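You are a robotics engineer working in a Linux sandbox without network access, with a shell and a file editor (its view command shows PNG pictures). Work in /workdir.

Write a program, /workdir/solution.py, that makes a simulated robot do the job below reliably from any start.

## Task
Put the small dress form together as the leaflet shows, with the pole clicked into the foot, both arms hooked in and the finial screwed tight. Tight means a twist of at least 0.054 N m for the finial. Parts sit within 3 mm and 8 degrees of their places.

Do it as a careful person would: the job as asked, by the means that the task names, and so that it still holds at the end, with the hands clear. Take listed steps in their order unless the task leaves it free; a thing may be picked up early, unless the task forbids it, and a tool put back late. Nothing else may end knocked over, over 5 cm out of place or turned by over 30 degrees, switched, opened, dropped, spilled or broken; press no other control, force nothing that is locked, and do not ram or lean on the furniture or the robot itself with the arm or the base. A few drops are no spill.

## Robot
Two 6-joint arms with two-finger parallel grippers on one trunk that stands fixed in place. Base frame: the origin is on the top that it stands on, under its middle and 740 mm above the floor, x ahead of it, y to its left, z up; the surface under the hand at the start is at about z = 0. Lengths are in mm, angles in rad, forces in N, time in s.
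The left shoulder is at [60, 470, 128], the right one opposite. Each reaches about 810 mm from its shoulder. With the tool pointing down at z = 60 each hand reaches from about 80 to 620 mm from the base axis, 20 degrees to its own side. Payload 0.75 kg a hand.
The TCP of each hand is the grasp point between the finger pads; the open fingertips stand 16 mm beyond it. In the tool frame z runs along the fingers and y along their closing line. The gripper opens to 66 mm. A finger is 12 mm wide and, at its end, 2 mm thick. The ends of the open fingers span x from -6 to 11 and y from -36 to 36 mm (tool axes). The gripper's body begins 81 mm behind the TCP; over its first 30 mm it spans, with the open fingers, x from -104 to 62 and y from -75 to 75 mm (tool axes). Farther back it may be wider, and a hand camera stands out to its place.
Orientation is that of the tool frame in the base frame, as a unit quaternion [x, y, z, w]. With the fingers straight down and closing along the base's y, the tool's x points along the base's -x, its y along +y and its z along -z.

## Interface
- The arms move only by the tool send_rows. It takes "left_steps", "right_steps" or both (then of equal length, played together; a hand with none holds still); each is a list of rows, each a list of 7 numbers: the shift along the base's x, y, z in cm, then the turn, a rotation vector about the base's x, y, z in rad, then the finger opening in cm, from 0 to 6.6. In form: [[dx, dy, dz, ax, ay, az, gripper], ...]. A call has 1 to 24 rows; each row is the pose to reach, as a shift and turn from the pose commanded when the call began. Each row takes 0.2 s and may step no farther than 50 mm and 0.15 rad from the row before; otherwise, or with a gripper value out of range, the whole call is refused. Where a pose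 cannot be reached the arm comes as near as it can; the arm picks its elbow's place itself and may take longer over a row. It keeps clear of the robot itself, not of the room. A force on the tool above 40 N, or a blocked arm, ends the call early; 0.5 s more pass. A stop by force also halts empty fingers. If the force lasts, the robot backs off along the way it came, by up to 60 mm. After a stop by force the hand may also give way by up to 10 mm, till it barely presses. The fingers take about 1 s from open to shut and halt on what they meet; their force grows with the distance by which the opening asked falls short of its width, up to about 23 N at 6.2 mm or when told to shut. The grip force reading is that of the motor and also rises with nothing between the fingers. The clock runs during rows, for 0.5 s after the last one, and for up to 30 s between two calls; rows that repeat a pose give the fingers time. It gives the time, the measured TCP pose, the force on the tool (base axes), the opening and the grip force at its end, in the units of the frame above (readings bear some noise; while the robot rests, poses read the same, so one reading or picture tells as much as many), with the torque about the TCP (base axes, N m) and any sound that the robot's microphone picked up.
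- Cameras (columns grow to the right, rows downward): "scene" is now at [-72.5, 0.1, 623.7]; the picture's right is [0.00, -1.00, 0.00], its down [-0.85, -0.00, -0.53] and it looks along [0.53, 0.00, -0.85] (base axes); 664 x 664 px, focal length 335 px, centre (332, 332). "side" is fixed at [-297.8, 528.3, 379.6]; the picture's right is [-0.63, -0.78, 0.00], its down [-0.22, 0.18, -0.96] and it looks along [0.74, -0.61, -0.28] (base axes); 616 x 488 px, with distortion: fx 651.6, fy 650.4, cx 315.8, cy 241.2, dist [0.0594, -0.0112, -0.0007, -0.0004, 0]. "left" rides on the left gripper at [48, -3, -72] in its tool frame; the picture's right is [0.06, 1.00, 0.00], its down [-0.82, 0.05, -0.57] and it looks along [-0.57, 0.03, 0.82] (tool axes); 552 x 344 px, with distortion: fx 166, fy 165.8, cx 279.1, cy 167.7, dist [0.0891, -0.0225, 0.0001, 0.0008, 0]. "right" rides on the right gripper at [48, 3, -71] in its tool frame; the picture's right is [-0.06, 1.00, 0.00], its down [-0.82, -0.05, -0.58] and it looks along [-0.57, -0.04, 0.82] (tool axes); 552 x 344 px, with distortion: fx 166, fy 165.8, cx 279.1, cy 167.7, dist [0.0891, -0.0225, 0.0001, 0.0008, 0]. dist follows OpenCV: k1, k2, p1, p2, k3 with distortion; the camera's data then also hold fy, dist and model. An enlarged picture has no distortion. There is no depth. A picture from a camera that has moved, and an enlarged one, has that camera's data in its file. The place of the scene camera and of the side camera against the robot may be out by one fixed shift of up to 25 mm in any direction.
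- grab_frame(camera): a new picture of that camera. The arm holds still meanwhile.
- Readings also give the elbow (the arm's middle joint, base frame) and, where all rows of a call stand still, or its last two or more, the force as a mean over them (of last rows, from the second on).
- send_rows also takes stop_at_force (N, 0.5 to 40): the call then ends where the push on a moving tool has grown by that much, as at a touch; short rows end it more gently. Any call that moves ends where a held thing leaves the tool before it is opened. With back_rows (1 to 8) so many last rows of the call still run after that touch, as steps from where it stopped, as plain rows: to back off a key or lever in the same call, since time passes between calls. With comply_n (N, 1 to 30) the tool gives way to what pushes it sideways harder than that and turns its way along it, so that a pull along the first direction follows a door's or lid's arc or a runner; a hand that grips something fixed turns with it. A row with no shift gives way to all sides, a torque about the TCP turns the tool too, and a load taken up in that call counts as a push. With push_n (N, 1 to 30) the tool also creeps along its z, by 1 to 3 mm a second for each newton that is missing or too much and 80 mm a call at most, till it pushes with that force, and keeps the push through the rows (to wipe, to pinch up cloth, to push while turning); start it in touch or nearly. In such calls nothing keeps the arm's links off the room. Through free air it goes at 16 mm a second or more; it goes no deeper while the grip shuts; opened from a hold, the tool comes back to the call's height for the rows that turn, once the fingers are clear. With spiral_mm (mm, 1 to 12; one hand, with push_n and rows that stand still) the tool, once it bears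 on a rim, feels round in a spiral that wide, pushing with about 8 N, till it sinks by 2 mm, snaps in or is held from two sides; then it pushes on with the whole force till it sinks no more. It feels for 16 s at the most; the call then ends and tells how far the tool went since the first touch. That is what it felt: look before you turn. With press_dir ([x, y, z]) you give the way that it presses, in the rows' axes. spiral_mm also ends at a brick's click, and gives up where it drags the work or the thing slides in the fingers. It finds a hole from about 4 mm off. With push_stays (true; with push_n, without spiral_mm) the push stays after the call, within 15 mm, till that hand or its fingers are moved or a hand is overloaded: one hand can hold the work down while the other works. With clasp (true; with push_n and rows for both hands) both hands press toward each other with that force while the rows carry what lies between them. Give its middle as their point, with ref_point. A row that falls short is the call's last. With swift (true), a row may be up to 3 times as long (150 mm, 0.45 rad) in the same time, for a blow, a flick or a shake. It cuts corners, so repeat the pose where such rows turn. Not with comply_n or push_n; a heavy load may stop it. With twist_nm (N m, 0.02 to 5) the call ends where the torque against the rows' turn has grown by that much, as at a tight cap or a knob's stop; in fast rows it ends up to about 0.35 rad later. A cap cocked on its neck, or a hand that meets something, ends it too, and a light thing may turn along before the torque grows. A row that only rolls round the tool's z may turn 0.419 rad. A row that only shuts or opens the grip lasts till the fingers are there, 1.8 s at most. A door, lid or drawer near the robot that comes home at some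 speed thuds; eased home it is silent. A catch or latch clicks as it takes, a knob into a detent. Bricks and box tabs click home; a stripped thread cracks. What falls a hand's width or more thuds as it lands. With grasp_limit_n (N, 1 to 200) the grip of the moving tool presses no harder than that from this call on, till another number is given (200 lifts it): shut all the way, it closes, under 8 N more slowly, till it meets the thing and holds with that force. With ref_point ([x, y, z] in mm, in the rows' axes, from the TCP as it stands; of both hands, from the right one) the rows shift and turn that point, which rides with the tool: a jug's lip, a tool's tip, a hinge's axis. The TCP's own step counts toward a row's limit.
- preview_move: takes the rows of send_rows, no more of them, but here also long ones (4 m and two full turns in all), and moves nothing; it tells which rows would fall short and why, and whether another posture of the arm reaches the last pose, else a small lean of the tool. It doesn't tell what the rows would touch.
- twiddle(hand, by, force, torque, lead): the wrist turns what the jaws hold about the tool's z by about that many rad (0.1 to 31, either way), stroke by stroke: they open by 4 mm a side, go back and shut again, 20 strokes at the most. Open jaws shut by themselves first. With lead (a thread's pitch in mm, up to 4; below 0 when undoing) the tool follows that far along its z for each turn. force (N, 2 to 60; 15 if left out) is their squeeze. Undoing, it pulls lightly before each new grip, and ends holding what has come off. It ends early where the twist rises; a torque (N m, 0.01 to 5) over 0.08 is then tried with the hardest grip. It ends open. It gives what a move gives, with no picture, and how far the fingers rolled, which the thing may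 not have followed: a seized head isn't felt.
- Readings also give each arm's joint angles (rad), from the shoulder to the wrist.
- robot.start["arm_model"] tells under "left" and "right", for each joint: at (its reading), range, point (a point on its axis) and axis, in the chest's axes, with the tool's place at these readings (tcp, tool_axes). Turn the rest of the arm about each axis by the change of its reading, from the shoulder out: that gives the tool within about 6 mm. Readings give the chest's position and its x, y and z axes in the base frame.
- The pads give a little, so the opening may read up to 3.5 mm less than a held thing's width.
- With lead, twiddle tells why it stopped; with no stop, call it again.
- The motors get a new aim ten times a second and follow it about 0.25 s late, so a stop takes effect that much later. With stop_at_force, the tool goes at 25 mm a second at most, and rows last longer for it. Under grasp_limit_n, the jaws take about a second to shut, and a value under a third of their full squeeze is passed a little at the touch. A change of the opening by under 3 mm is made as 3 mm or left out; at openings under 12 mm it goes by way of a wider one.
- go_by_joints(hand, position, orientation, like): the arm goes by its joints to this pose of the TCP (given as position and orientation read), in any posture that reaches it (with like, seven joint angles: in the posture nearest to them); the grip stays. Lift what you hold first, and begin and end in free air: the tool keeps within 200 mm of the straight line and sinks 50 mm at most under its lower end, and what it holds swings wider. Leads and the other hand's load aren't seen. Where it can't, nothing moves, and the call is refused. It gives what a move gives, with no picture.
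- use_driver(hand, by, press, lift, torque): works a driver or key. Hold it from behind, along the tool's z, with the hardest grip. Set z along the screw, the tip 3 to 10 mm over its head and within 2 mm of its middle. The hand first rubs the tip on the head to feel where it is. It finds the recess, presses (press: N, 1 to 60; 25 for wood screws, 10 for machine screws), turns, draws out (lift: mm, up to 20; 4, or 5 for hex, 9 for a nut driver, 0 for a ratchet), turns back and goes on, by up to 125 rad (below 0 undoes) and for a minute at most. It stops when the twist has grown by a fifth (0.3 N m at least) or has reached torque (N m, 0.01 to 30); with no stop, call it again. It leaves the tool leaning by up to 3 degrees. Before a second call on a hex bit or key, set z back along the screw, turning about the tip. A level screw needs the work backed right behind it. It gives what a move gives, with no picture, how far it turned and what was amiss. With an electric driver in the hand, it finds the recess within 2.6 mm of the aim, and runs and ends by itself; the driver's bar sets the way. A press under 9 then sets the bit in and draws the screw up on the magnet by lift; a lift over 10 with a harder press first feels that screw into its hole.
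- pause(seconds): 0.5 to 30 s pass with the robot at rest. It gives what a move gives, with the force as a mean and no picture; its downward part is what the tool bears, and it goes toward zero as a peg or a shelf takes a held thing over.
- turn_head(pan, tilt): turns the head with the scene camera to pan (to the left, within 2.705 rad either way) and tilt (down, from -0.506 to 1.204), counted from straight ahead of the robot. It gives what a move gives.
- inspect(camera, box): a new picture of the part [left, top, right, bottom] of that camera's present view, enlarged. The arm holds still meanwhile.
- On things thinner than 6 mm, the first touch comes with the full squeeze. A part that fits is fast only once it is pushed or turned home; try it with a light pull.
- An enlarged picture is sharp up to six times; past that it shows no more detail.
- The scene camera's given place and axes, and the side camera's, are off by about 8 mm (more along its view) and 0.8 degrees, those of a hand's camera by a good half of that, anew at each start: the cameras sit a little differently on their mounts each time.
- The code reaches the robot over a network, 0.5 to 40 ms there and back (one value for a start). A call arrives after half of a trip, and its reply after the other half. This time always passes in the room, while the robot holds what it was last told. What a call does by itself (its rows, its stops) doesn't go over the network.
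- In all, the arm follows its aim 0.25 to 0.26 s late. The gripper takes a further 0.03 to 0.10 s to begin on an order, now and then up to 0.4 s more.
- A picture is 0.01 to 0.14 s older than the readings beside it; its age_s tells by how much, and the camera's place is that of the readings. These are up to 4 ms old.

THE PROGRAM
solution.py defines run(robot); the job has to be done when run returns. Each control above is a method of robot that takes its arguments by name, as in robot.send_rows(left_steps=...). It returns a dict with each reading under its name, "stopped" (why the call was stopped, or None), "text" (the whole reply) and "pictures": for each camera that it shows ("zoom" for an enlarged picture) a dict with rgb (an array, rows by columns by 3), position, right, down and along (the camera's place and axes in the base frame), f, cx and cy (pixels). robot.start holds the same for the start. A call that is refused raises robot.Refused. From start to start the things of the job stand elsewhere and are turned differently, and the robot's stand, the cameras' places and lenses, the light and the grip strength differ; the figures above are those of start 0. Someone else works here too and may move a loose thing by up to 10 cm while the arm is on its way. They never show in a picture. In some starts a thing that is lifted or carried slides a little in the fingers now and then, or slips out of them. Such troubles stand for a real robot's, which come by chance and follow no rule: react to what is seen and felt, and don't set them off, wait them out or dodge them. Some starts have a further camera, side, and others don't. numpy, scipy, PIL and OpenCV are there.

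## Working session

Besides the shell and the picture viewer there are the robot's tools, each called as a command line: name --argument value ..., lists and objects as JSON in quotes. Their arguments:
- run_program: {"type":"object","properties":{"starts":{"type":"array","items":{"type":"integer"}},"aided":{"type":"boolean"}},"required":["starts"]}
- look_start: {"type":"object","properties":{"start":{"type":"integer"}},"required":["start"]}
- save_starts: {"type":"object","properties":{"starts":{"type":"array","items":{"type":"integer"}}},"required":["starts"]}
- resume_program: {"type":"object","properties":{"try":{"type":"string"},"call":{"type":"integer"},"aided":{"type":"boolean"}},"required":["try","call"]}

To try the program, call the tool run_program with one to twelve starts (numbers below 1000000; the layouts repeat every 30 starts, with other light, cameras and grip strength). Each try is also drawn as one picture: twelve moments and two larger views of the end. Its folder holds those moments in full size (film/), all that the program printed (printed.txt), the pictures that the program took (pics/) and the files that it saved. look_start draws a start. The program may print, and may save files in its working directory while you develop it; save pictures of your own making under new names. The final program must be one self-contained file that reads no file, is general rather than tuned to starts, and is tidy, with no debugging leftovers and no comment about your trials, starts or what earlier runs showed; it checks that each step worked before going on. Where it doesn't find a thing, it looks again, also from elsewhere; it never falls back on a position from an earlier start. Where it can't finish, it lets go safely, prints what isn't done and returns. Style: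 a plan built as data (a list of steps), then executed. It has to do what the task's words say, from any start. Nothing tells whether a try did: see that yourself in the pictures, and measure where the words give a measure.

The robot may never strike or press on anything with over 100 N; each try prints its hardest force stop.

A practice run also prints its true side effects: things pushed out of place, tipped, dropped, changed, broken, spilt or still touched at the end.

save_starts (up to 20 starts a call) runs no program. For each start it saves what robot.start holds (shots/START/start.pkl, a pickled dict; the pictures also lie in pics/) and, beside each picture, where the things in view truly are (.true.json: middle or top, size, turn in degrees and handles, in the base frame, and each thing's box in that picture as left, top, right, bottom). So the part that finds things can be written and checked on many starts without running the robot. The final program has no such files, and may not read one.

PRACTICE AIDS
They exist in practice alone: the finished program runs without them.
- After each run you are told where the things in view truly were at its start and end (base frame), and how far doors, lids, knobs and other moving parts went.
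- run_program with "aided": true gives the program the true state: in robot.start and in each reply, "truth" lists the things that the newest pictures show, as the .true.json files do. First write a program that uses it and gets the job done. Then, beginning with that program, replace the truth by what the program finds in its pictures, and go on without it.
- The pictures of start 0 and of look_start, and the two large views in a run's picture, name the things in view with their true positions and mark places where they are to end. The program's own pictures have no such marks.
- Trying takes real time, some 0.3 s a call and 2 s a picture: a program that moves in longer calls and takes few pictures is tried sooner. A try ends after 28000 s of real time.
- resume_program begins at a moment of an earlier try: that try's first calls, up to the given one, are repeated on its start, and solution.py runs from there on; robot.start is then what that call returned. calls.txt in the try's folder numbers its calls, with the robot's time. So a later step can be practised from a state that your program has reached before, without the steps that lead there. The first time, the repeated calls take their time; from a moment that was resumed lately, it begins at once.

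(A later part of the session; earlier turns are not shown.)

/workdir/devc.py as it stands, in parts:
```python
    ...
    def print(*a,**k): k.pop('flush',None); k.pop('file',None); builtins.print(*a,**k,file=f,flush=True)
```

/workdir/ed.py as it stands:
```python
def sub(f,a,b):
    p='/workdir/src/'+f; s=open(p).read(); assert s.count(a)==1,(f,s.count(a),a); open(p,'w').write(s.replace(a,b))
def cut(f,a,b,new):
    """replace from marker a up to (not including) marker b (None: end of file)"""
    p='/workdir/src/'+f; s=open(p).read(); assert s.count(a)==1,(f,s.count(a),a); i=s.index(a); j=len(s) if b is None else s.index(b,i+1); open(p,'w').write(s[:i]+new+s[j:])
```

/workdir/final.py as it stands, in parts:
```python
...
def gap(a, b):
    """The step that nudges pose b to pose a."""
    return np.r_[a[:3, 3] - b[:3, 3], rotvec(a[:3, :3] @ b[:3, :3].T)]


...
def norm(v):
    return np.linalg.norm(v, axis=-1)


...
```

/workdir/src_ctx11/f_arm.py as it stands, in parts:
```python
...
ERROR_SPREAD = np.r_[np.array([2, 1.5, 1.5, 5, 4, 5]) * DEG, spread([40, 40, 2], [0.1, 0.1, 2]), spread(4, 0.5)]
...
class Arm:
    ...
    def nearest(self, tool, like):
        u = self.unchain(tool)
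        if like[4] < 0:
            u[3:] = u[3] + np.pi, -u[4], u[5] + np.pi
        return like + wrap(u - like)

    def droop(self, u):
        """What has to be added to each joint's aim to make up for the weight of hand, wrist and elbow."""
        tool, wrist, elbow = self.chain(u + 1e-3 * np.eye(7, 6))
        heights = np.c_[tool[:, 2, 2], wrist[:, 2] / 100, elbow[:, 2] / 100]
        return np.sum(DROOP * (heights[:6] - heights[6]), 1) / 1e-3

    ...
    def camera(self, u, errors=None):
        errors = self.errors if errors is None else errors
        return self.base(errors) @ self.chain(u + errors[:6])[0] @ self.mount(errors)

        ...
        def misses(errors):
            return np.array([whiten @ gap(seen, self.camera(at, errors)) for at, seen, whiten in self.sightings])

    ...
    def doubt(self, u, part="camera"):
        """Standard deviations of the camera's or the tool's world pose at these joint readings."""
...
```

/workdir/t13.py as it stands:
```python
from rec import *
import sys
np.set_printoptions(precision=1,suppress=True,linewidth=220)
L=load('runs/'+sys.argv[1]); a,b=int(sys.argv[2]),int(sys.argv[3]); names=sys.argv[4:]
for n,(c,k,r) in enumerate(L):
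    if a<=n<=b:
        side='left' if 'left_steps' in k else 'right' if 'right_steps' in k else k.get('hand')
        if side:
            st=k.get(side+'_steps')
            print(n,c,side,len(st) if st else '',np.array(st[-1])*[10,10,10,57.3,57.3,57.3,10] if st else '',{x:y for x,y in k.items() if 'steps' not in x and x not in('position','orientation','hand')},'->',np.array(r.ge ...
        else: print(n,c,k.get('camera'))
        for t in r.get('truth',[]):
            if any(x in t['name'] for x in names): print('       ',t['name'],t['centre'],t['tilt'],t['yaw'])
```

```bash
cd /workdir; cat runs/036_start135/log.txt | cut -c1-200; python3 t13.py 036_start135 1 40 shoulder hip pole foot | grep -v inspect | cut -c1-170 | awk '/^[0-9]/{print; next} {printf "%s;", $0; if (++n%4==0) print ""}' | tail -50
```

```text
===== 13 set the shoulders square call 656 cpu 2 real 813
form 0 0.74 [0.5, 0.1, -0.1, -0.0, 0.1, 0.4]
skew [-0.2, 5.6]
spot shoulder block 0.74 [-0.3, -0.0, -0.0, 0.2, 0.1, 0.1] [0.4, 0.5, -0.0]
[f1]spot shoulder block 0.93 [0.1, 0.1, -0.0, -0.1, -0.4, 0.2] [0.3, 0.2, -0.1]
[f2]form 0 0.63 [-0.0, -0.1, -0.0, -0.0, -0.0, -0.7]
skew [-0.3, -1.1]
STATE p14 call 687
DONE 687 856
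1 send_rows left 24 [ -5.9 237.8  89.6  46.6  31.9  71.7  27.2] {} -> [243.8 345.6 302.6] F [ 0.8 -1.8 -8.9] w 27.0 0.0  
        hip block [230.0, 9.0, 103.0] 0 -88.0;        shoulder block [230.0, 10.0, 197.0] 0 96.0;        square pole [230.0, 10.0, 138.0] 0 -180.0;        dress form foot [230.0, 10.0, 32.0] 0 -90.0;
2 send_rows left 7 [-16.5  55.8  25.2   9.2  -0.5  25.   27.2] {} -> [228.6 400.5 329.2] F [ 1.1 -2.5 -9. ] w 27.0 0.0  
        hip block [230.0, 9.0, 103.0] 0 -88.0;        shoulder block [230.0, 10.0, 197.0] 0 96.0;        square pole [230.0, 10.0, 138.0] 0 -180.0;        dress form foot [230.0, 10.0, 32.0] 0 -90.0;
3 send_rows right 24 [ -76.9 -373.7   29.1  -57.4  -22.4  -38.4   66. ] {} -> [ 246.1 -370.7  331.5] F [8.6 4.7 8.1] w 65.7 0.1  
        hip block [230.0, 9.0, 103.0] 0 -88.0;        shoulder block [230.0, 10.0, 197.0] 0 96.0;        square pole [230.0, 10.0, 138.0] 0 -180.0;4 send_rows right 4 [-16.8 -30.2  -3.9  -4.4  -1.5  -4.7  66. ] {} -> [ 229.7 -401.6  330.6] F [9.  4.2 7.8] w 65.7 0.1  
        hip block [230.0, 9.0, 103.0] 0 -88.0;
        shoulder block [230.0, 10.0, 197.0] 0 96.0;        square pole [230.0, 10.0, 138.0] 0 -180.0;        hip block [230.0, 9.0, 103.0] 0 -88.0;        shoulder block [230.0, 10.0, 197.0] 0 96.0;
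        square pole [230.0, 10.0, 138.0] 0 -180.0;        hip block [230.0, 9.0, 103.0] 0 -88.0;        shoulder block [230.0, 10.0, 197.0] 0 96.0;        square pole [230.0, 10.0, 138.0] 0 -180.0;
        hip block [230.0, 9.0, 103.0] 0 -88.0;        shoulder block [230.0, 10.0, 197.0] 0 96.0;        square pole [230.0, 10.0, 138.0] 0 -180.0;8 grab_frame scene
        hip block [230.0, 9.0, 103.0] 0 -88.0;
        shoulder block [230.0, 10.0, 197.0] 0 96.0;        square pole [230.0, 10.0, 138.0] 0 -180.0;        hip block [230.0, 9.0, 103.0] 0 -88.0;        shoulder block [230.0, 10.0, 197.0] 0 96.0;
        square pole [230.0, 10.0, 138.0] 0 -180.0;        hip block [230.0, 9.0, 103.0] 0 -88.0;        shoulder block [230.0, 10.0, 197.0] 0 96.0;        square pole [230.0, 10.0, 138.0] 0 -180.0;
11 send_rows right 24 [ 32.4 302.1 -58.7  34.8 -23.4  76.   66. ] {} -> [ 259.1 -105.4  271.6] F [-3.9 -6.8 -1. ] w 65.7 0.1  
        hip block [230.0, 9.0, 103.0] 0 -88.0;        shoulder block [230.0, 10.0, 197.0] 0 96.0;        square pole [230.0, 10.0, 138.0] 0 -180.0;        dress form foot [230.0, 10.0, 32.0] 0 -90.0;
12 send_rows right 6 [-24.2  73.6 -15.1  10.1  -8.3  11.2  66. ] {} -> [235.  -28.3 256.4] F [1.6 0.  6.6] w 65.7 0.1  
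        hip block [230.0, 9.0, 103.0] 0 -88.0;        shoulder block [230.0, 10.0, 197.0] 0 96.0;        square pole [230.0, 10.0, 138.0] 0 -180.0;        dress form foot [230.0, 10.0, 32.0] 0 -90.0;
        hip block [230.0, 9.0, 103.0] 0 -88.0;        shoulder block [230.0, 10.0, 197.0] 0 96.0;        square pole [230.0, 10.0, 138.0] 0 -180.0;        dress form foot [230.0, 10.0, 32.0] 0 -90.0;
        hip block [230.0, 9.0, 103.0] 0 -88.0;        shoulder block [230.0, 10.0, 197.0] 0 96.0;        square pole [230.0, 10.0, 138.0] 0 -180.0;        dress form foot [230.0, 10.0, 32.0] 0 -90.0;
15 send_rows right 5 [  0.9  22.2 -13.4   0.7  -0.3  -0.1  66. ] {} -> [233.8  -8.2 238.7] F [ -6.2 -11.7  -3.5] w 65.7 0.1  
        hip block [230.0, 9.0, 103.0] 0 -88.0;        shoulder block [230.0, 10.0, 197.0] 0 96.0;        square pole [230.0, 10.0, 138.0] 0 -180.0;        dress form foot [230.0, 10.0, 32.0] 0 -90.0;
16 send_rows right 1 [ 1.8 -3.7 -7.  -0.7  0.5 -0.4 66. ] {} -> [234.5  -8.6 235.8] F [0.4 1.3 6.2] w 65.7 0.0  
        hip block [230.0, 9.0, 103.0] 0 -88.0;        shoulder block [230.0, 10.0, 197.0] 0 96.0;        square pole [230.0, 10.0, 138.0] 0 -180.0;        dress form foot [230.0, 10.0, 32.0] 0 -90.0;
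17 send_rows right 6 [-2.  19.  -9.2  0.6 -0.4  0.2 66. ] {} -> [233.1   7.5 221.5] F [ -7.2 -12.5  -1.6] w 65.7 0.1  
        hip block [230.0, 9.0, 103.0] 0 -88.0;        shoulder block [230.0, 10.0, 197.0] 0 96.0;        square pole [230.0, 10.0, 138.0] 0 -180.0;        dress form foot [230.0, 10.0, 32.0] 0 -90.0;
        hip block [230.0, 9.0, 103.0] 0 -88.0;        shoulder block [230.0, 10.0, 197.0] 0 96.0;        square pole [230.0, 10.0, 138.0] 0 -180.0;        dress form foot [230.0, 10.0, 32.0] 0 -90.0;
19 send_rows right 1 [ 0.3 -3.4  1.9 -0.5 -0.5  0.1 66. ] {} -> [232.9   6.9 220.9] F [-4.7 -5.7 -4. ] w 65.7 0.0  
        hip block [230.0, 9.0, 103.0] 0 -88.0;        shoulder block [230.0, 10.0, 197.0] 0 96.0;        square pole [230.0, 10.0, 138.0] 0 -180.0;        dress form foot [230.0, 10.0, 32.0] 0 -90.0;
20 send_rows right 2 [0. 0. 0. 0. 0. 0. 0.] {'grasp_limit_n': 8} -> [233.3   6.2 221. ] F [-4.5 -8.3  0.4] w 48.6 7.9  
        hip block [230.0, 9.0, 103.0] 0 -89.0;        shoulder block [230.0, 10.0, 197.0] 0 95.0;        square pole [230.0, 10.0, 138.0] 0 -180.0;        dress form foot [230.0, 10.0, 32.0] 0 -90.0;
21 send_rows right 2 [-2.8 -3.6  3.6 -0.2  0.1 -5.8  0. ] {} -> [233.1   5.7 220.4] F [ 8.  14.1  4. ] w 48.6 7.8  
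        hip block [230.0, 10.0, 103.0] 0 -93.0;        shoulder block [230.0, 10.0, 197.0] 0 89.0;        square pole [230.0, 10.0, 138.0] 0 -180.0;        dress form foot [230.0, 10.0, 32.0] 0 -90.0;
22 send_rows right 2 [ 0.   0.   0.   0.   0.   0.  60.6] {} -> [233.3   5.4 219.4] F [ 6.6 10.   2.8] w 60.4 0.1  
        hip block [230.0, 10.0, 103.0] 0 -93.0;        shoulder block [230.0, 10.0, 197.0] 0 89.0;        square pole [230.0, 10.0, 138.0] 0 -180.0;        dress form foot [230.0, 10.0, 32.0] 0 -90.0;
23 send_rows right 10 [ -0.5 -38.   32.6  -0.5  -0.    0.   60.6] {} -> [233.5 -30.3 250.5] F [ 6.6 14.3  0.7] w 60.4 0.1  
        hip block [230.0, 10.0, 103.0] 0 -93.0;        shoulder block [230.0, 10.0, 197.0] 0 89.0;        square pole [230.0, 10.0, 138.0] 0 -180.0;        dress form foot [230.0, 10.0, 32.0] 0 -90.0;
24 send_rows right 24 [  -8.7 -277.    66.5  -32.2   21.4  -63.3   60.6] {} -> [ 225.8 -308.7  330.3] F [6.1 7.4 8. ] w 60.4 0.1  
        hip block [230.0, 10.0, 103.0] 0 -93.0;        shoulder block [230.0, 10.0, 197.0] 0 89.0;        square pole [230.0, 10.0, 138.0] 0 -180.0;        dress form foot [230.0, 10.0, 32.0] 0 -90.0;
25 send_rows right 10 [  2.8 -89.8  -0.5  -2.8  10.4 -21.8  60.6] {} -> [ 228.2 -399.5  329.4] F [5.1 3.4 1. ] w 60.4 0.1  
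        hip block [230.0, 10.0, 103.0] 0 -93.0;        shoulder block [230.0, 10.0, 197.0] 0 89.0;        square pole [230.0, 10.0, 138.0] 0 -180.0;        hip block [230.0, 10.0, 103.0] 0 -93.0;
        shoulder block [230.0, 10.0, 197.0] 0 89.0;        square pole [230.0, 10.0, 138.0] 0 -180.0;        hip block [230.0, 10.0, 103.0] 0 -93.0;        shoulder block [230.0, 10.0, 197.0] 0 89.0;
        square pole [230.0, 10.0, 138.0] 0 -180.0;        hip block [230.0, 10.0, 103.0] 0 -93.0;        shoulder block [230.0, 10.0, 197.0] 0 89.0;        square pole [230.0, 10.0, 138.0] 0 -180.0;
29 grab_frame scene
        hip block [230.0, 10.0, 103.0] 0 -93.0;        shoulder block [230.0, 10.0, 197.0] 0 89.0;        square pole [230.0, 10.0, 138.0] 0 -180.0;        hip block [230.0, 10.0, 103.0] 0 -93.0;
        shoulder block [230.0, 10.0, 197.0] 0 89.0;        square pole [230.0, 10.0, 138.0] 0 -180.0;        hip block [230.0, 10.0, 103.0] 0 -93.0;        shoulder block [230.0, 10.0, 197.0] 0 89.0;
        square pole [230.0, 10.0, 138.0] 0 -180.0;
```

resume_program --try "035_start121" --call 653 --aided true

```text
start 121: the program ran to its end; ended at 983 s after 49 calls; force stops 0; side effects: none; picture: runs/037_start121/film.png
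truly, at the start (base frame, mm): wooden stem middle [270.0, -188.0, 24.0], turned 33.0 degrees; hip block middle [284.0, 227.0, 28.0], turned 135.0 degrees; waist block middle [446.0, -238.0, 23.0], turned 169.0 degrees; chest block middle [326.0, -289.0, 26.0], turned 31.0 degrees; shoulder block middle [401.0, 274.0, 23.0], turned 47.0 degrees; neck block middle [147.0, 59.0, 11.0], turned 163.0 degrees; neck plate middle [390.0, 95.0, 14.0], turned -105.0 degrees; padded arm middle [280.0, -42.0, 17.0], turned 0.0 degrees; padded arm middle [466.0, -38.0, 17.0], turned -180.0 degrees; square pole middle [485.0, 95.0, 123.0], turned -90.0 degrees; finial middle [438.0, 135.0, 22.0], turned -141.0 degrees; dress form foot middle [380.0, -40.0, 32.0], turned -90.0 degrees; brown project board middle [470.0, -40.0, 19.0], turned -90.0 degrees; leaflet middle [634.0, -40.0, 142.0], turned -90.0 degrees
truly, at the end (base frame, mm): wooden stem middle [380.0, -40.0, 69.0], turned -177.0 degrees; hip block middle [380.0, -41.0, 103.0], turned -87.0 degrees; waist block middle [380.0, -40.0, 136.0], turned -87.0 degrees; chest block middle [380.0, -40.0, 166.0], turned -86.0 degrees; shoulder block middle [380.0, -41.0, 197.0], turned -90.0 degrees; neck block middle [147.0, 59.0, 11.0], turned 163.0 degrees; neck plate middle [390.0, 95.0, 14.0], turned -105.0 degrees; padded arm middle [381.0, 1.0, 163.0], turned 90.0 degrees; padded arm middle [380.0, -82.0, 163.0], turned -90.0 degrees; square pole middle [380.0, -40.0, 138.0], turned -180.0 degrees; finial middle [438.0, 135.0, 22.0], turned -141.0 degrees
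DONE
```

```bash
cd /workdir; export OMP_NUM_THREADS=1 OPENBLAS_NUM_THREADS=1; cat build.py; python3 build.py; grep -nE "log\(|show\(|DEV|truth|open\(|pickle|trouble_hook|import" final.py | grep -v "np.log(" | head -20; python3 -c "
import ast,builtins
src=open('final.py').read(); t=ast.parse(src)
names={n.id for n in ast.walk(t) if isinstance(n,ast.Name) and isinstance(n.ctx,ast.Load)}
defs={n.id for n in ast.walk(t) if isinstance(n,ast.Name) and not isinstance(n.ctx,ast.Load)}|{n.name for n in ast.walk(t) if isinstance(n,(ast.FunctionDef,ast.ClassDef,ast.ExceptHandler))}|{a.arg for n in ast.walk(t) if isinstance(n,ast.arguments) for a in n.args+n.kwonlyargs+[x for x in (n.vararg,n.kwarg) if x]}|{(a.asname or a.name) for n in ast.walk(t) if isinstance(n,(ast.Import,ast.ImportFrom)) for a in n.names}
print('undefined',names-defs-set(dir(builtins)))
attrs={n.attr for n in ast.walk(t) if isinstance(n,ast.Attribute) and isinstance(n.ctx,ast.Load)}
print('unused',[n.name for n in ast.walk(t) if isinstance(n,(ast.FunctionDef,ast.ClassDef)) and n.name not in names|attrs and not n.name.startswith('__')],[d for d in defs-names-attrs if d and not d.startswith('_')])
"; cp final.py solution.py; mkdir -p snap/038; cp -r src/* snap/038/; wc solution.py
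```

```text
"""src/*.py -> final.py (without DEV lines); checks line lengths and leftovers"""
import glob,re,sys,ast
parts=[]
for f in sorted(glob.glob('/workdir/src/*.py')):
    L=[l for l in open(f).read().split('\n') if not l.rstrip().endswith('# DEV')]
    parts.append('\n'.join(L).strip('\n'))
s='\n\n\n'.join(parts)+'\n'
ast.parse(s)
for n,l in enumerate(s.split('\n'),1):
    if len(l)>120: print('LONG',n,l)
    if re.search(r'\b(log|show|trouble_hook)\(',l) and 'np.log' not in l: print('LEFT',n,l)
open('/workdir/final.py','w').write(s); print(len(s.split('\n')),'lines')
2626 lines
7:import copy
8:from itertools import product
10:import cv2
11:import numpy as np
12:from scipy.ndimage import gaussian_filter1d
13:from scipy.spatial import ConvexHull
14:from scipy.spatial.transform import Rotation
undefined set()
unused ['nearest'] ['nearest']
  2625  16262 133182 solution.py
```

```bash
cd /workdir; grep -n "nearest" src/*.py | grep -v '"""' | head; cat src/f_arm.py src/g_space.py
```

```text
src/d_shape.py:168:    slope = gaussian_filter1d(profile, 1.6, axis=1, order=1, mode="nearest") / step
src/d_shape.py:169:    level = gaussian_filter1d(profile.mean(2), 5, axis=1, mode="nearest") + 30
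src/f_arm.py:90:    def nearest(self, tool, like):
# ---------------------------------------------------------------- arm kinematics

JOINTS = [0, 1, 3, 4, 5, 6]
OPEN = 66.0
DRAG = np.array([3, 14, 7.5, 4.5, 4.5, 3.5]) * 1e-3
DROOP = np.array([[0, 0, 0], [2.4, 4.2, 1.9], [2.0, 2.1, 0], [8.5, 0, 0], [3.0, 0, 0], [0, 0, 0]]) * 1e-3
ERROR_SPREAD = np.r_[np.array([2, 1.5, 1.5, 5, 4, 5]) * DEG, spread([40, 40, 2], [0.1, 0.1, 2]), spread(4, 0.5)]


def about(axis, angles):
    """Rotation matrices about y (1) or z (2) for an array of angles."""
    out = np.zeros(np.shape(angles) + (3, 3))
    i, j = (axis + 1) % 3, (axis + 2) % 3
    out[..., axis, axis] = 1
    out[..., i, i] = out[..., j, j] = np.cos(angles)
    out[..., j, i], out[..., i, j] = np.sin(angles), -np.sin(angles)
    return out


def read_camera(picture):
    u, _, vt = np.linalg.svd(np.array([picture["right"], picture["down"], picture["along"]], float).T)
    return pose(picture["position"], u @ vt)


class Arm:
    """One arm: its chain as the motors read it, and the errors that lie between that and the world.

    The errors are six joint offsets, the place of the base in the world and the seat of the hand camera.
    """

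    def __init__(self, side, start):
        self.side, self.sign = side, 1 if side == "left" else -1
        model = start["arm_model"][side]
        self.signs = np.array([-self.sign, 1, 1, -self.sign, 1, -self.sign])
        points, at = np.array(model["point"])[JOINTS], np.array(model["at"])[JOINTS]
        self.limits = np.sort(np.array(model["range"])[JOINTS] * self.signs[:, None], axis=1)
        self.shoulder = points[1] + start["chest position"]
        upper = points[2] - points[1]
        self.lengths = norm(np.array([upper, points[4] - points[2], model["tcp"] - points[4]]))
        outward = about(2, at[0] * self.signs[0]) @ EX
        self.crank = np.arctan2(upper @ outward, upper[2]) - at[1]
        self.errors, self.first_base, self.sightings = np.zeros(18), np.eye(4), []
        self.joints, self.load, self.held = at * self.signs, None, None
        self.update(start)
        self.seat = inv(self.read) @ read_camera(start["pictures"][side])
        self.aim, self.sag = self.read, np.zeros(6)
        self.grip = min(self.opening, OPEN)

    def update(self, reply):
        turn = Rotation.from_quat(reply[self.side + "_orientation"]).as_matrix()
        self.read = pose(reply[self.side + "_position"], turn)
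        counts = np.array(reply[self.side + "_joint angles"])[JOINTS] * self.signs
        weights = np.array([30, 30, 30, 1200, 1200, 1200])
        rows = np.vstack([weights[:, None] * self.jacobian(counts), 1200 * np.eye(6)])
        misses = np.r_[weights * gap(self.read, self.chain(counts)[0]), np.zeros(6)]
        self.joints = counts + np.linalg.lstsq(rows, misses, rcond=None)[0]
        self.opening = reply[self.side + "_gripper_width"]
        self.twist = reply[self.side + "_torque"][2]
        self.force = np.array(reply[self.side + "_contact_force"])  # DEV
        if self.load:
            self.load.place = self.tool() @ self.held

    def chain(self, u):
        """Tool pose, wrist and elbow in the base frame for joint angles (one set or many)."""
        u = np.asarray(u, float)
        waist = about(2, u[..., 0])
        elbow = self.shoulder + self.lengths[0] * (waist @ about(1, u[..., 1] + self.crank))[..., 2]
        forearm = waist @ about(1, u[..., 1] + u[..., 2])
        wrist = elbow + self.lengths[1] * forearm[..., 2]
        tool = np.zeros(u.shape[:-1] + (4, 4))
        tool[..., :3, :3] = forearm @ about(2, u[..., 3]) @ about(1, u[..., 4]) @ about(2, u[..., 5])
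        tool[..., :3, 3], tool[..., 3, 3] = wrist + self.lengths[2] * tool[..., :3, 2], 1
        return tool, wrist, elbow

    def jacobian(self, u):
        tools = self.chain(u + 1e-5 * np.eye(7, 6))[0]
        return np.array([gap(tool, tools[6]) for tool in tools[:6]]).T / 1e-5

    def unchain(self, tool):
        """Joint angles with the elbow up and the wrist bent forward; a pose out of reach is cut short."""
        upper, fore, hand = self.lengths
        x, y, z = np.moveaxis(tool[..., :3, 3] - hand * tool[..., :3, 2] - self.shoulder, -1, 0)
        bend = np.arccos(np.clip((x * x + y * y + z * z - upper ** 2 - fore ** 2) / (2 * upper * fore), -1, 1))
        lift = np.arctan2(np.hypot(x, y), z) - np.arctan2(fore * np.sin(bend), upper + fore * np.cos(bend))
        waist = np.arctan2(y, x)
        w = np.swapaxes(about(2, waist) @ about(1, lift + bend), -1, -2) @ tool[..., :3, :3]
        return np.stack([waist, lift - self.crank, bend + self.crank, np.arctan2(w[..., 1, 2], w[..., 0, 2]),
                         np.arccos(np.clip(w[..., 2, 2], -1, 1)), np.arctan2(w[..., 2, 1], -w[..., 2, 0])], -1)

    def nearest(self, tool, like):
        u = self.unchain(tool)
        if like[4] < 0:
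            u[3:] = u[3] + np.pi, -u[4], u[5] + np.pi
        return like + wrap(u - like)

    def droop(self, u):
        """What has to be added to each joint's aim to make up for the weight of hand, wrist and elbow."""
        tool, wrist, elbow = self.chain(u + 1e-3 * np.eye(7, 6))
        heights = np.c_[tool[:, 2, 2], wrist[:, 2] / 100, elbow[:, 2] / 100]
        return np.sum(DROOP * (heights[:6] - heights[6]), 1) / 1e-3

    def base(self, errors=None):
        return nudge(self.first_base, (self.errors if errors is None else errors)[6:12])

    def world(self, u):
        """True tool pose, wrist and elbow in the world for joint readings."""
        base = self.base()
        tool, wrist, elbow = self.chain(u + self.errors[:6])
        return base @ tool, apply(base, wrist), apply(base, elbow)

    def tool(self):
        return self.world(self.joints)[0]

    def readings_for(self, tool):
        """The joint readings at which the tool truly has this world pose (one or many)."""
        u = self.unchain(inv(self.base()) @ tool) - self.errors[:6]
        u[..., 3:] = wrap(u[..., 3:])
        return u

    def freedom(self, u):
        """How far (rad) joint readings lie from limits, full stretch, a tight fold and a straight wrist."""
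        u = np.asarray(u)
        limits = np.minimum(u - self.limits[:, 0], self.limits[:, 1] - u).min(-1)
        return np.min([limits, u[..., 2] - self.crank - 0.25, 2.5 * (2.82 - u[..., 2]), u[..., 4] - 0.2], 0)

    def mount(self, errors=None):
        return nudge(self.seat, (self.errors if errors is None else errors)[12:])

    def camera(self, u, errors=None):
        errors = self.errors if errors is None else errors
        return self.base(errors) @ self.chain(u + errors[:6])[0] @ self.mount(errors)

    def learn(self, u, camera, information):
        """Takes in where the hand camera truly was at these joint readings, and fits the errors anew."""
        covariance = np.linalg.inv(information + np.diag(spread(50, 20) ** -2)) + np.diag(spread(0.5, 0.1) ** 2)
        self.sightings.append((u, camera, np.linalg.cholesky(np.linalg.inv(covariance)).T))

        def misses(errors):
            return np.array([whiten @ gap(seen, self.camera(at, errors)) for at, seen, whiten in self.sightings])

        for round_ in range(4):
            now = misses(self.errors)
            weights = 1 / np.sqrt(1 + (norm(now) / 5) ** 2) if round_ else np.ones(len(now))
            rows = [((now - misses(self.errors + 1e-4 * step)) * weights[:, None]).ravel() / 1e-4
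                    for step in np.diag(ERROR_SPREAD)]
            rows = np.array(rows).T
            self.certainty = rows.T @ rows + np.eye(18)
            pull = rows.T @ (now * weights[:, None]).ravel() - self.errors / ERROR_SPREAD
            self.errors = self.errors + ERROR_SPREAD * np.linalg.solve(self.certainty, pull)
        return norm(misses(self.errors))

    def doubt(self, u, part="camera"):
        """Standard deviations of the camera's or the tool's world pose at these joint readings."""
        def place(errors):
            camera = self.camera(u, errors)
            return camera if part == "camera" else camera @ inv(self.mount(errors))

        rows = np.array([gap(place(self.errors + 1e-3 * step), place(self.errors)) / 1e-3
                         for step in np.diag(ERROR_SPREAD)])
        certainty = self.certainty if self.sightings else np.eye(18)
        return np.sqrt(np.diag(rows.T @ np.linalg.solve(certainty, rows)))
# ---------------------------------------------------------------- room for the arms

def finger_hull(side):
    levels = ((17, -2.5, 9, 2.5), (-52, -14, 32, 24), (-80, -12, 28, 24))
    return Hull([(x, side * y, z) for z, back, front, thick in levels for x in (back, front) for y in (0, thick)])


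FINGERS = [finger_hull(1), finger_hull(-1)]
PALM = [box((-33, 25), (-76, 76), (-105, -68)), box((25, 62), (-14, 14), (-95, -64)),
        box((-104, -33), (-22, 22), (-135, -93)), box((-35, 35), (-36, 36), (-215, -105))]
PALM_SKIN = np.vstack([hull.skin(14) for hull in PALM])
FINGER_SKINS = [hull.skin(5) for hull in FINGERS]
FINGER_SKINS = [skin[(skin[:, 2] > -20) | (np.arange(len(skin)) % 4 == 0)] for skin in FINGER_SKINS]
LINK_RADIUS = 42.0


def hand_hulls(tool, opening):
    jaws = [hull.at(tool @ pose(EY * side * opening / 2)) for hull, side in zip(FINGERS, (1, -1))]
    return jaws + [hull.at(tool) for hull in PALM]


def hand_skin(opening):
    return np.vstack([skin + EY * side * opening / 2 for skin, side in zip(FINGER_SKINS, (1, -1))] + [PALM_SKIN])


def link_points(arm, joints):
    """Points along the upper arm and the forearm."""
    _, wrist, elbow = arm.world(joints)
    shoulder = apply(arm.base(), arm.shoulder)
    share = np.linspace(0, 1, 8)[:, None]
    return np.concatenate([elbow[..., None, :] + share[:4] * (shoulder - elbow)[..., None, :],
                           elbow[..., None, :] + share * (wrist - elbow)[..., None, :]], -2)


def arm_hulls(arm, joints, opening):
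    tool, wrist, elbow = arm.world(joints)
    ends = ((apply(arm.base(), arm.shoulder), elbow), (elbow, wrist))
    cube = box(*[(-0.8 * LINK_RADIUS, 0.8 * LINK_RADIUS)] * 3).corners
    return hand_hulls(tool, opening) + [Hull(np.vstack([a + cube, b + cube])) for a, b in ends]


class Space:
    """What one arm, with its fingers so far apart and a load (points in tool axes), has to keep clear of."""

    def __init__(self, arm, hulls, opening, load=None, floor=True):
        self.arm, self.hulls, self.floor, self.loaded = arm, hulls, floor, load is not None
        self.skin = hand_skin(opening) if load is None else np.vstack([hand_skin(opening), load])
        self.padding = np.clip(-0.05 * self.skin[:, 2], 0, 5)

    def room(self, points, radii, enough):
        """Distance to the nearest obstacle for each set of balls, up to enough."""
        least, reach = np.full(len(points), float(enough)), enough + radii.max()
        if self.floor:
            least = np.minimum(least, (points[..., 2] - radii - BOARD_TOP * over_board(points, 3)).min(1))
        low, high = points.min(1) - reach, points.max(1) + reach
        for hull in self.hulls:
            sets = np.nonzero(np.all((low < hull.high) & (high > hull.low), 1))[0]
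            if len(sets):
                near = np.all((points[sets] > hull.low - reach) & (points[sets] < hull.high + reach), 2)
                which, ball = np.nonzero(near)
                np.minimum.at(least, sets[which], hull.distance(points[sets][near]) - radii[ball])
        return least

    def hand_room(self, tools, enough=30):
        tools = np.reshape(tools, (-1, 4, 4))
        return self.room(self.skin @ tools[:, :3, :3].transpose(0, 2, 1) + tools[:, None, :3, 3], self.padding, enough)

    def clearance(self, joints, enough=30):
        joints = np.reshape(joints, (-1, 6))
        if not len(joints):
            return np.zeros(0)
        points = link_points(self.arm, joints)
        links = self.room(points, np.full(points.shape[1], LINK_RADIUS), enough)
        return np.minimum(self.hand_room(self.arm.world(joints)[0], enough), links)

    def arches(self, start, goal):
        """Paths that rise, go across and sink: first with the tool turning about the vertical, then by the joints."""
        first, last = (self.arm.world(joints)[0] for joints in (start, goal))
        top, yaw = max(first[2, 3], last[2, 3]), yaw_of(last @ inv(first))
        for turn in (yaw, yaw - np.sign(yaw) * 2 * np.pi, None):
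            for share, over in ((1, 0), (1, 30), (0.5, 0), (0.5, 30), (1, 70), (0, 30), (0.5, 70), (1, 130)):
                up, down = (shifted(p, k * (top + over - p[2, 3]) * EZ) for p, k in ((first, share), (last, 1)))
                count = 1 if turn is None else int(2 + norm(gap(down, up)[:3]) / 15 + abs(turn) / 0.07)
                rest = gap(nudge(down, np.r_[0, 0, 0, 0, 0, -(turn or 0)]), up)
                across = [nudge(nudge(up, k * rest), np.r_[0, 0, 0, 0, 0, k * (turn or 0)])
                          for k in np.linspace(0, 1, count + 1)[1:]]
                path = self.arm.readings_for(np.array(straight(first, up, 15) + across + straight(down, last, 15)))
                jumps = np.sum(np.abs(np.diff([start, *path], axis=0)).max(1) > 0.6)
                if self.arm.freedom(path).min() > 0.03 and jumps <= (turn is None):
                    yield [start, *path]

    def route(self, start, goal, margin):
        """Corners of a path in joint angles that keeps the margin, or as much of it as its ends have."""
        ends = self.clearance([start, goal], margin)

        def free(*corners):
            path = paced(corners, 0.025)
            away = np.stack([travel(path, start), travel(path, goal)], 1)
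            needed = np.minimum(margin, (ends - 1 + 25 * away).min(1))
            return all(np.all(self.clearance(path[k::6], margin) >= needed[k::6]) for k in (3, 0, 5, 2, 4, 1)
                       if k < len(path))

        if not self.loaded and free(start, goal):
            return [start, goal]
        for path in self.arches(start, goal):
            if free(*path):
                return path
        log("DETOUR", self.arm.side, self.loaded)  # DEV
        trail, corners = self.detour(start, goal, free), [0]
        while corners[-1] < len(trail) - 1:
            at = corners[-1]
            corners.append(next(k for k in range(len(trail) - 1, at, -1) if k == at + 1 or free(trail[at], trail[k])))
        trail = [trail[k] for k in corners]
        for share, k in product((0.5, 0.5, 0.3, 0.2), range(1, len(trail) - 1)):
            nearer = trail[k] + share * ((trail[k - 1] + trail[k + 1]) / 2 - trail[k])
            trail[k] = nearer if free(trail[k - 1], nearer, trail[k + 1]) else trail[k]
        return trail

    def detour(self, start, goal, free):
        """Grows random trees of free steps from both ends till they meet."""
        trees = [[(start, None)], [(goal, None)]]
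        for attempt in range(400):
            grown, other = trees[attempt % 2], trees[1 - attempt % 2]
            target = start + RANDOM.uniform(-0.2, 1.2) * (goal - start) + RANDOM.normal(0, 0.15 + attempt / 300, 6)
            target[1] -= RANDOM.uniform(0, 0.4)
            node = min(grown, key=lambda n: travel(n[0], target))
            target = node[0] + (target - node[0]) * min(1, RANDOM.uniform(0.1, 0.8) / travel(node[0], target))
            if self.arm.freedom(target) > 0.03 and free(node[0], target):
                grown.append((target, node))
                for node in sorted(other, key=lambda n: travel(n[0], target))[:2] + other[:1]:
                    if free(target, node[0]):
                        return (branch(grown[-1])[::-1] + branch(node))[::1 if attempt % 2 == 0 else -1]
        raise Trouble(f"no clear way for the {self.arm.side} arm")


def branch(node):
    return [node[0]] + (branch(node[1]) if node[1] else [])


def travel(a, b):
    """Distance between joint angles, the joints weighed by how far they move the hand."""
    return norm((np.asarray(a) - b) * (1, 1, 0.8, 0.4, 0.45, 0.25))


def paced(corners, step):
    """Joint angles at even steps along a path, both ends among them."""
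    corners = np.array(corners)
    marks = np.r_[0, np.cumsum(travel(corners[1:], corners[:-1]) + 1e-9)]
    stops = np.linspace(0, marks[-1], int(np.ceil(marks[-1] / step)) + 2)
    return np.stack([np.interp(stops, marks, column) for column in corners.T], 1)


def straight(start, end, step=6.0, turn=0.03):
    """Poses on the straight way from one pose to another, without the first."""
    whole = gap(end, start)
    count = int(max(1, np.ceil(norm(whole[:3]) / step), np.ceil(norm(whole[3:]) / turn)))
    return [nudge(start, whole * k / count) for k in range(1, count + 1)]
```

```bash
cd /workdir; export OMP_NUM_THREADS=1 OPENBLAS_NUM_THREADS=1; grep -n "arm.doubt(\|\.learn(" src/*.py; python3 - <<'E'
from ed import *
cut('f_arm.py','    def nearest(self, tool, like):','    def droop(self, u):','')
sub('f_arm.py','''        return norm(misses(self.errors))
''','')
cut('f_arm.py','    def doubt(self, u, part="camera"):','        certainty = self.certainty if','''    def doubt(self, u):
        """Standard deviations of the camera's world pose at these joint readings."""
        rows = np.array([gap(self.camera(u, self.errors + 1e-3 * step), self.camera(u)) / 1e-3
                         for step in np.diag(ERROR_SPREAD)])
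''')
E
tail -22 src/f_arm.py; python3 build.py; cp final.py solution.py; cp -r src/* snap/038/; python3 -c "
import solution; print(len(solution.PLAN))"
```

```text
src/h_rig.py:169:        doubt = arm.doubt(joints) + spread(0.7, 0.15)
src/h_rig.py:182:            arm.learn(joints, camera, information)
        covariance = np.linalg.inv(information + np.diag(spread(50, 20) ** -2)) + np.diag(spread(0.5, 0.1) ** 2)
        self.sightings.append((u, camera, np.linalg.cholesky(np.linalg.inv(covariance)).T))

        def misses(errors):
            return np.array([whiten @ gap(seen, self.camera(at, errors)) for at, seen, whiten in self.sightings])

        for round_ in range(4):
            now = misses(self.errors)
            weights = 1 / np.sqrt(1 + (norm(now) / 5) ** 2) if round_ else np.ones(len(now))
            rows = [((now - misses(self.errors + 1e-4 * step)) * weights[:, None]).ravel() / 1e-4
                    for step in np.diag(ERROR_SPREAD)]
            rows = np.array(rows).T
            self.certainty = rows.T @ rows + np.eye(18)
            pull = rows.T @ (now * weights[:, None]).ravel() - self.errors / ERROR_SPREAD
            self.errors = self.errors + ERROR_SPREAD * np.linalg.solve(self.certainty, pull)

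    def doubt(self, u):
        """Standard deviations of the camera's world pose at these joint readings."""
        rows = np.array([gap(self.camera(u, self.errors + 1e-3 * step), self.camera(u)) / 1e-3
                         for step in np.diag(ERROR_SPREAD)])
        certainty = self.certainty if self.sightings else np.eye(18)
        return np.sqrt(np.diag(rows.T @ np.linalg.solve(certainty, rows)))
2615 lines
19
```

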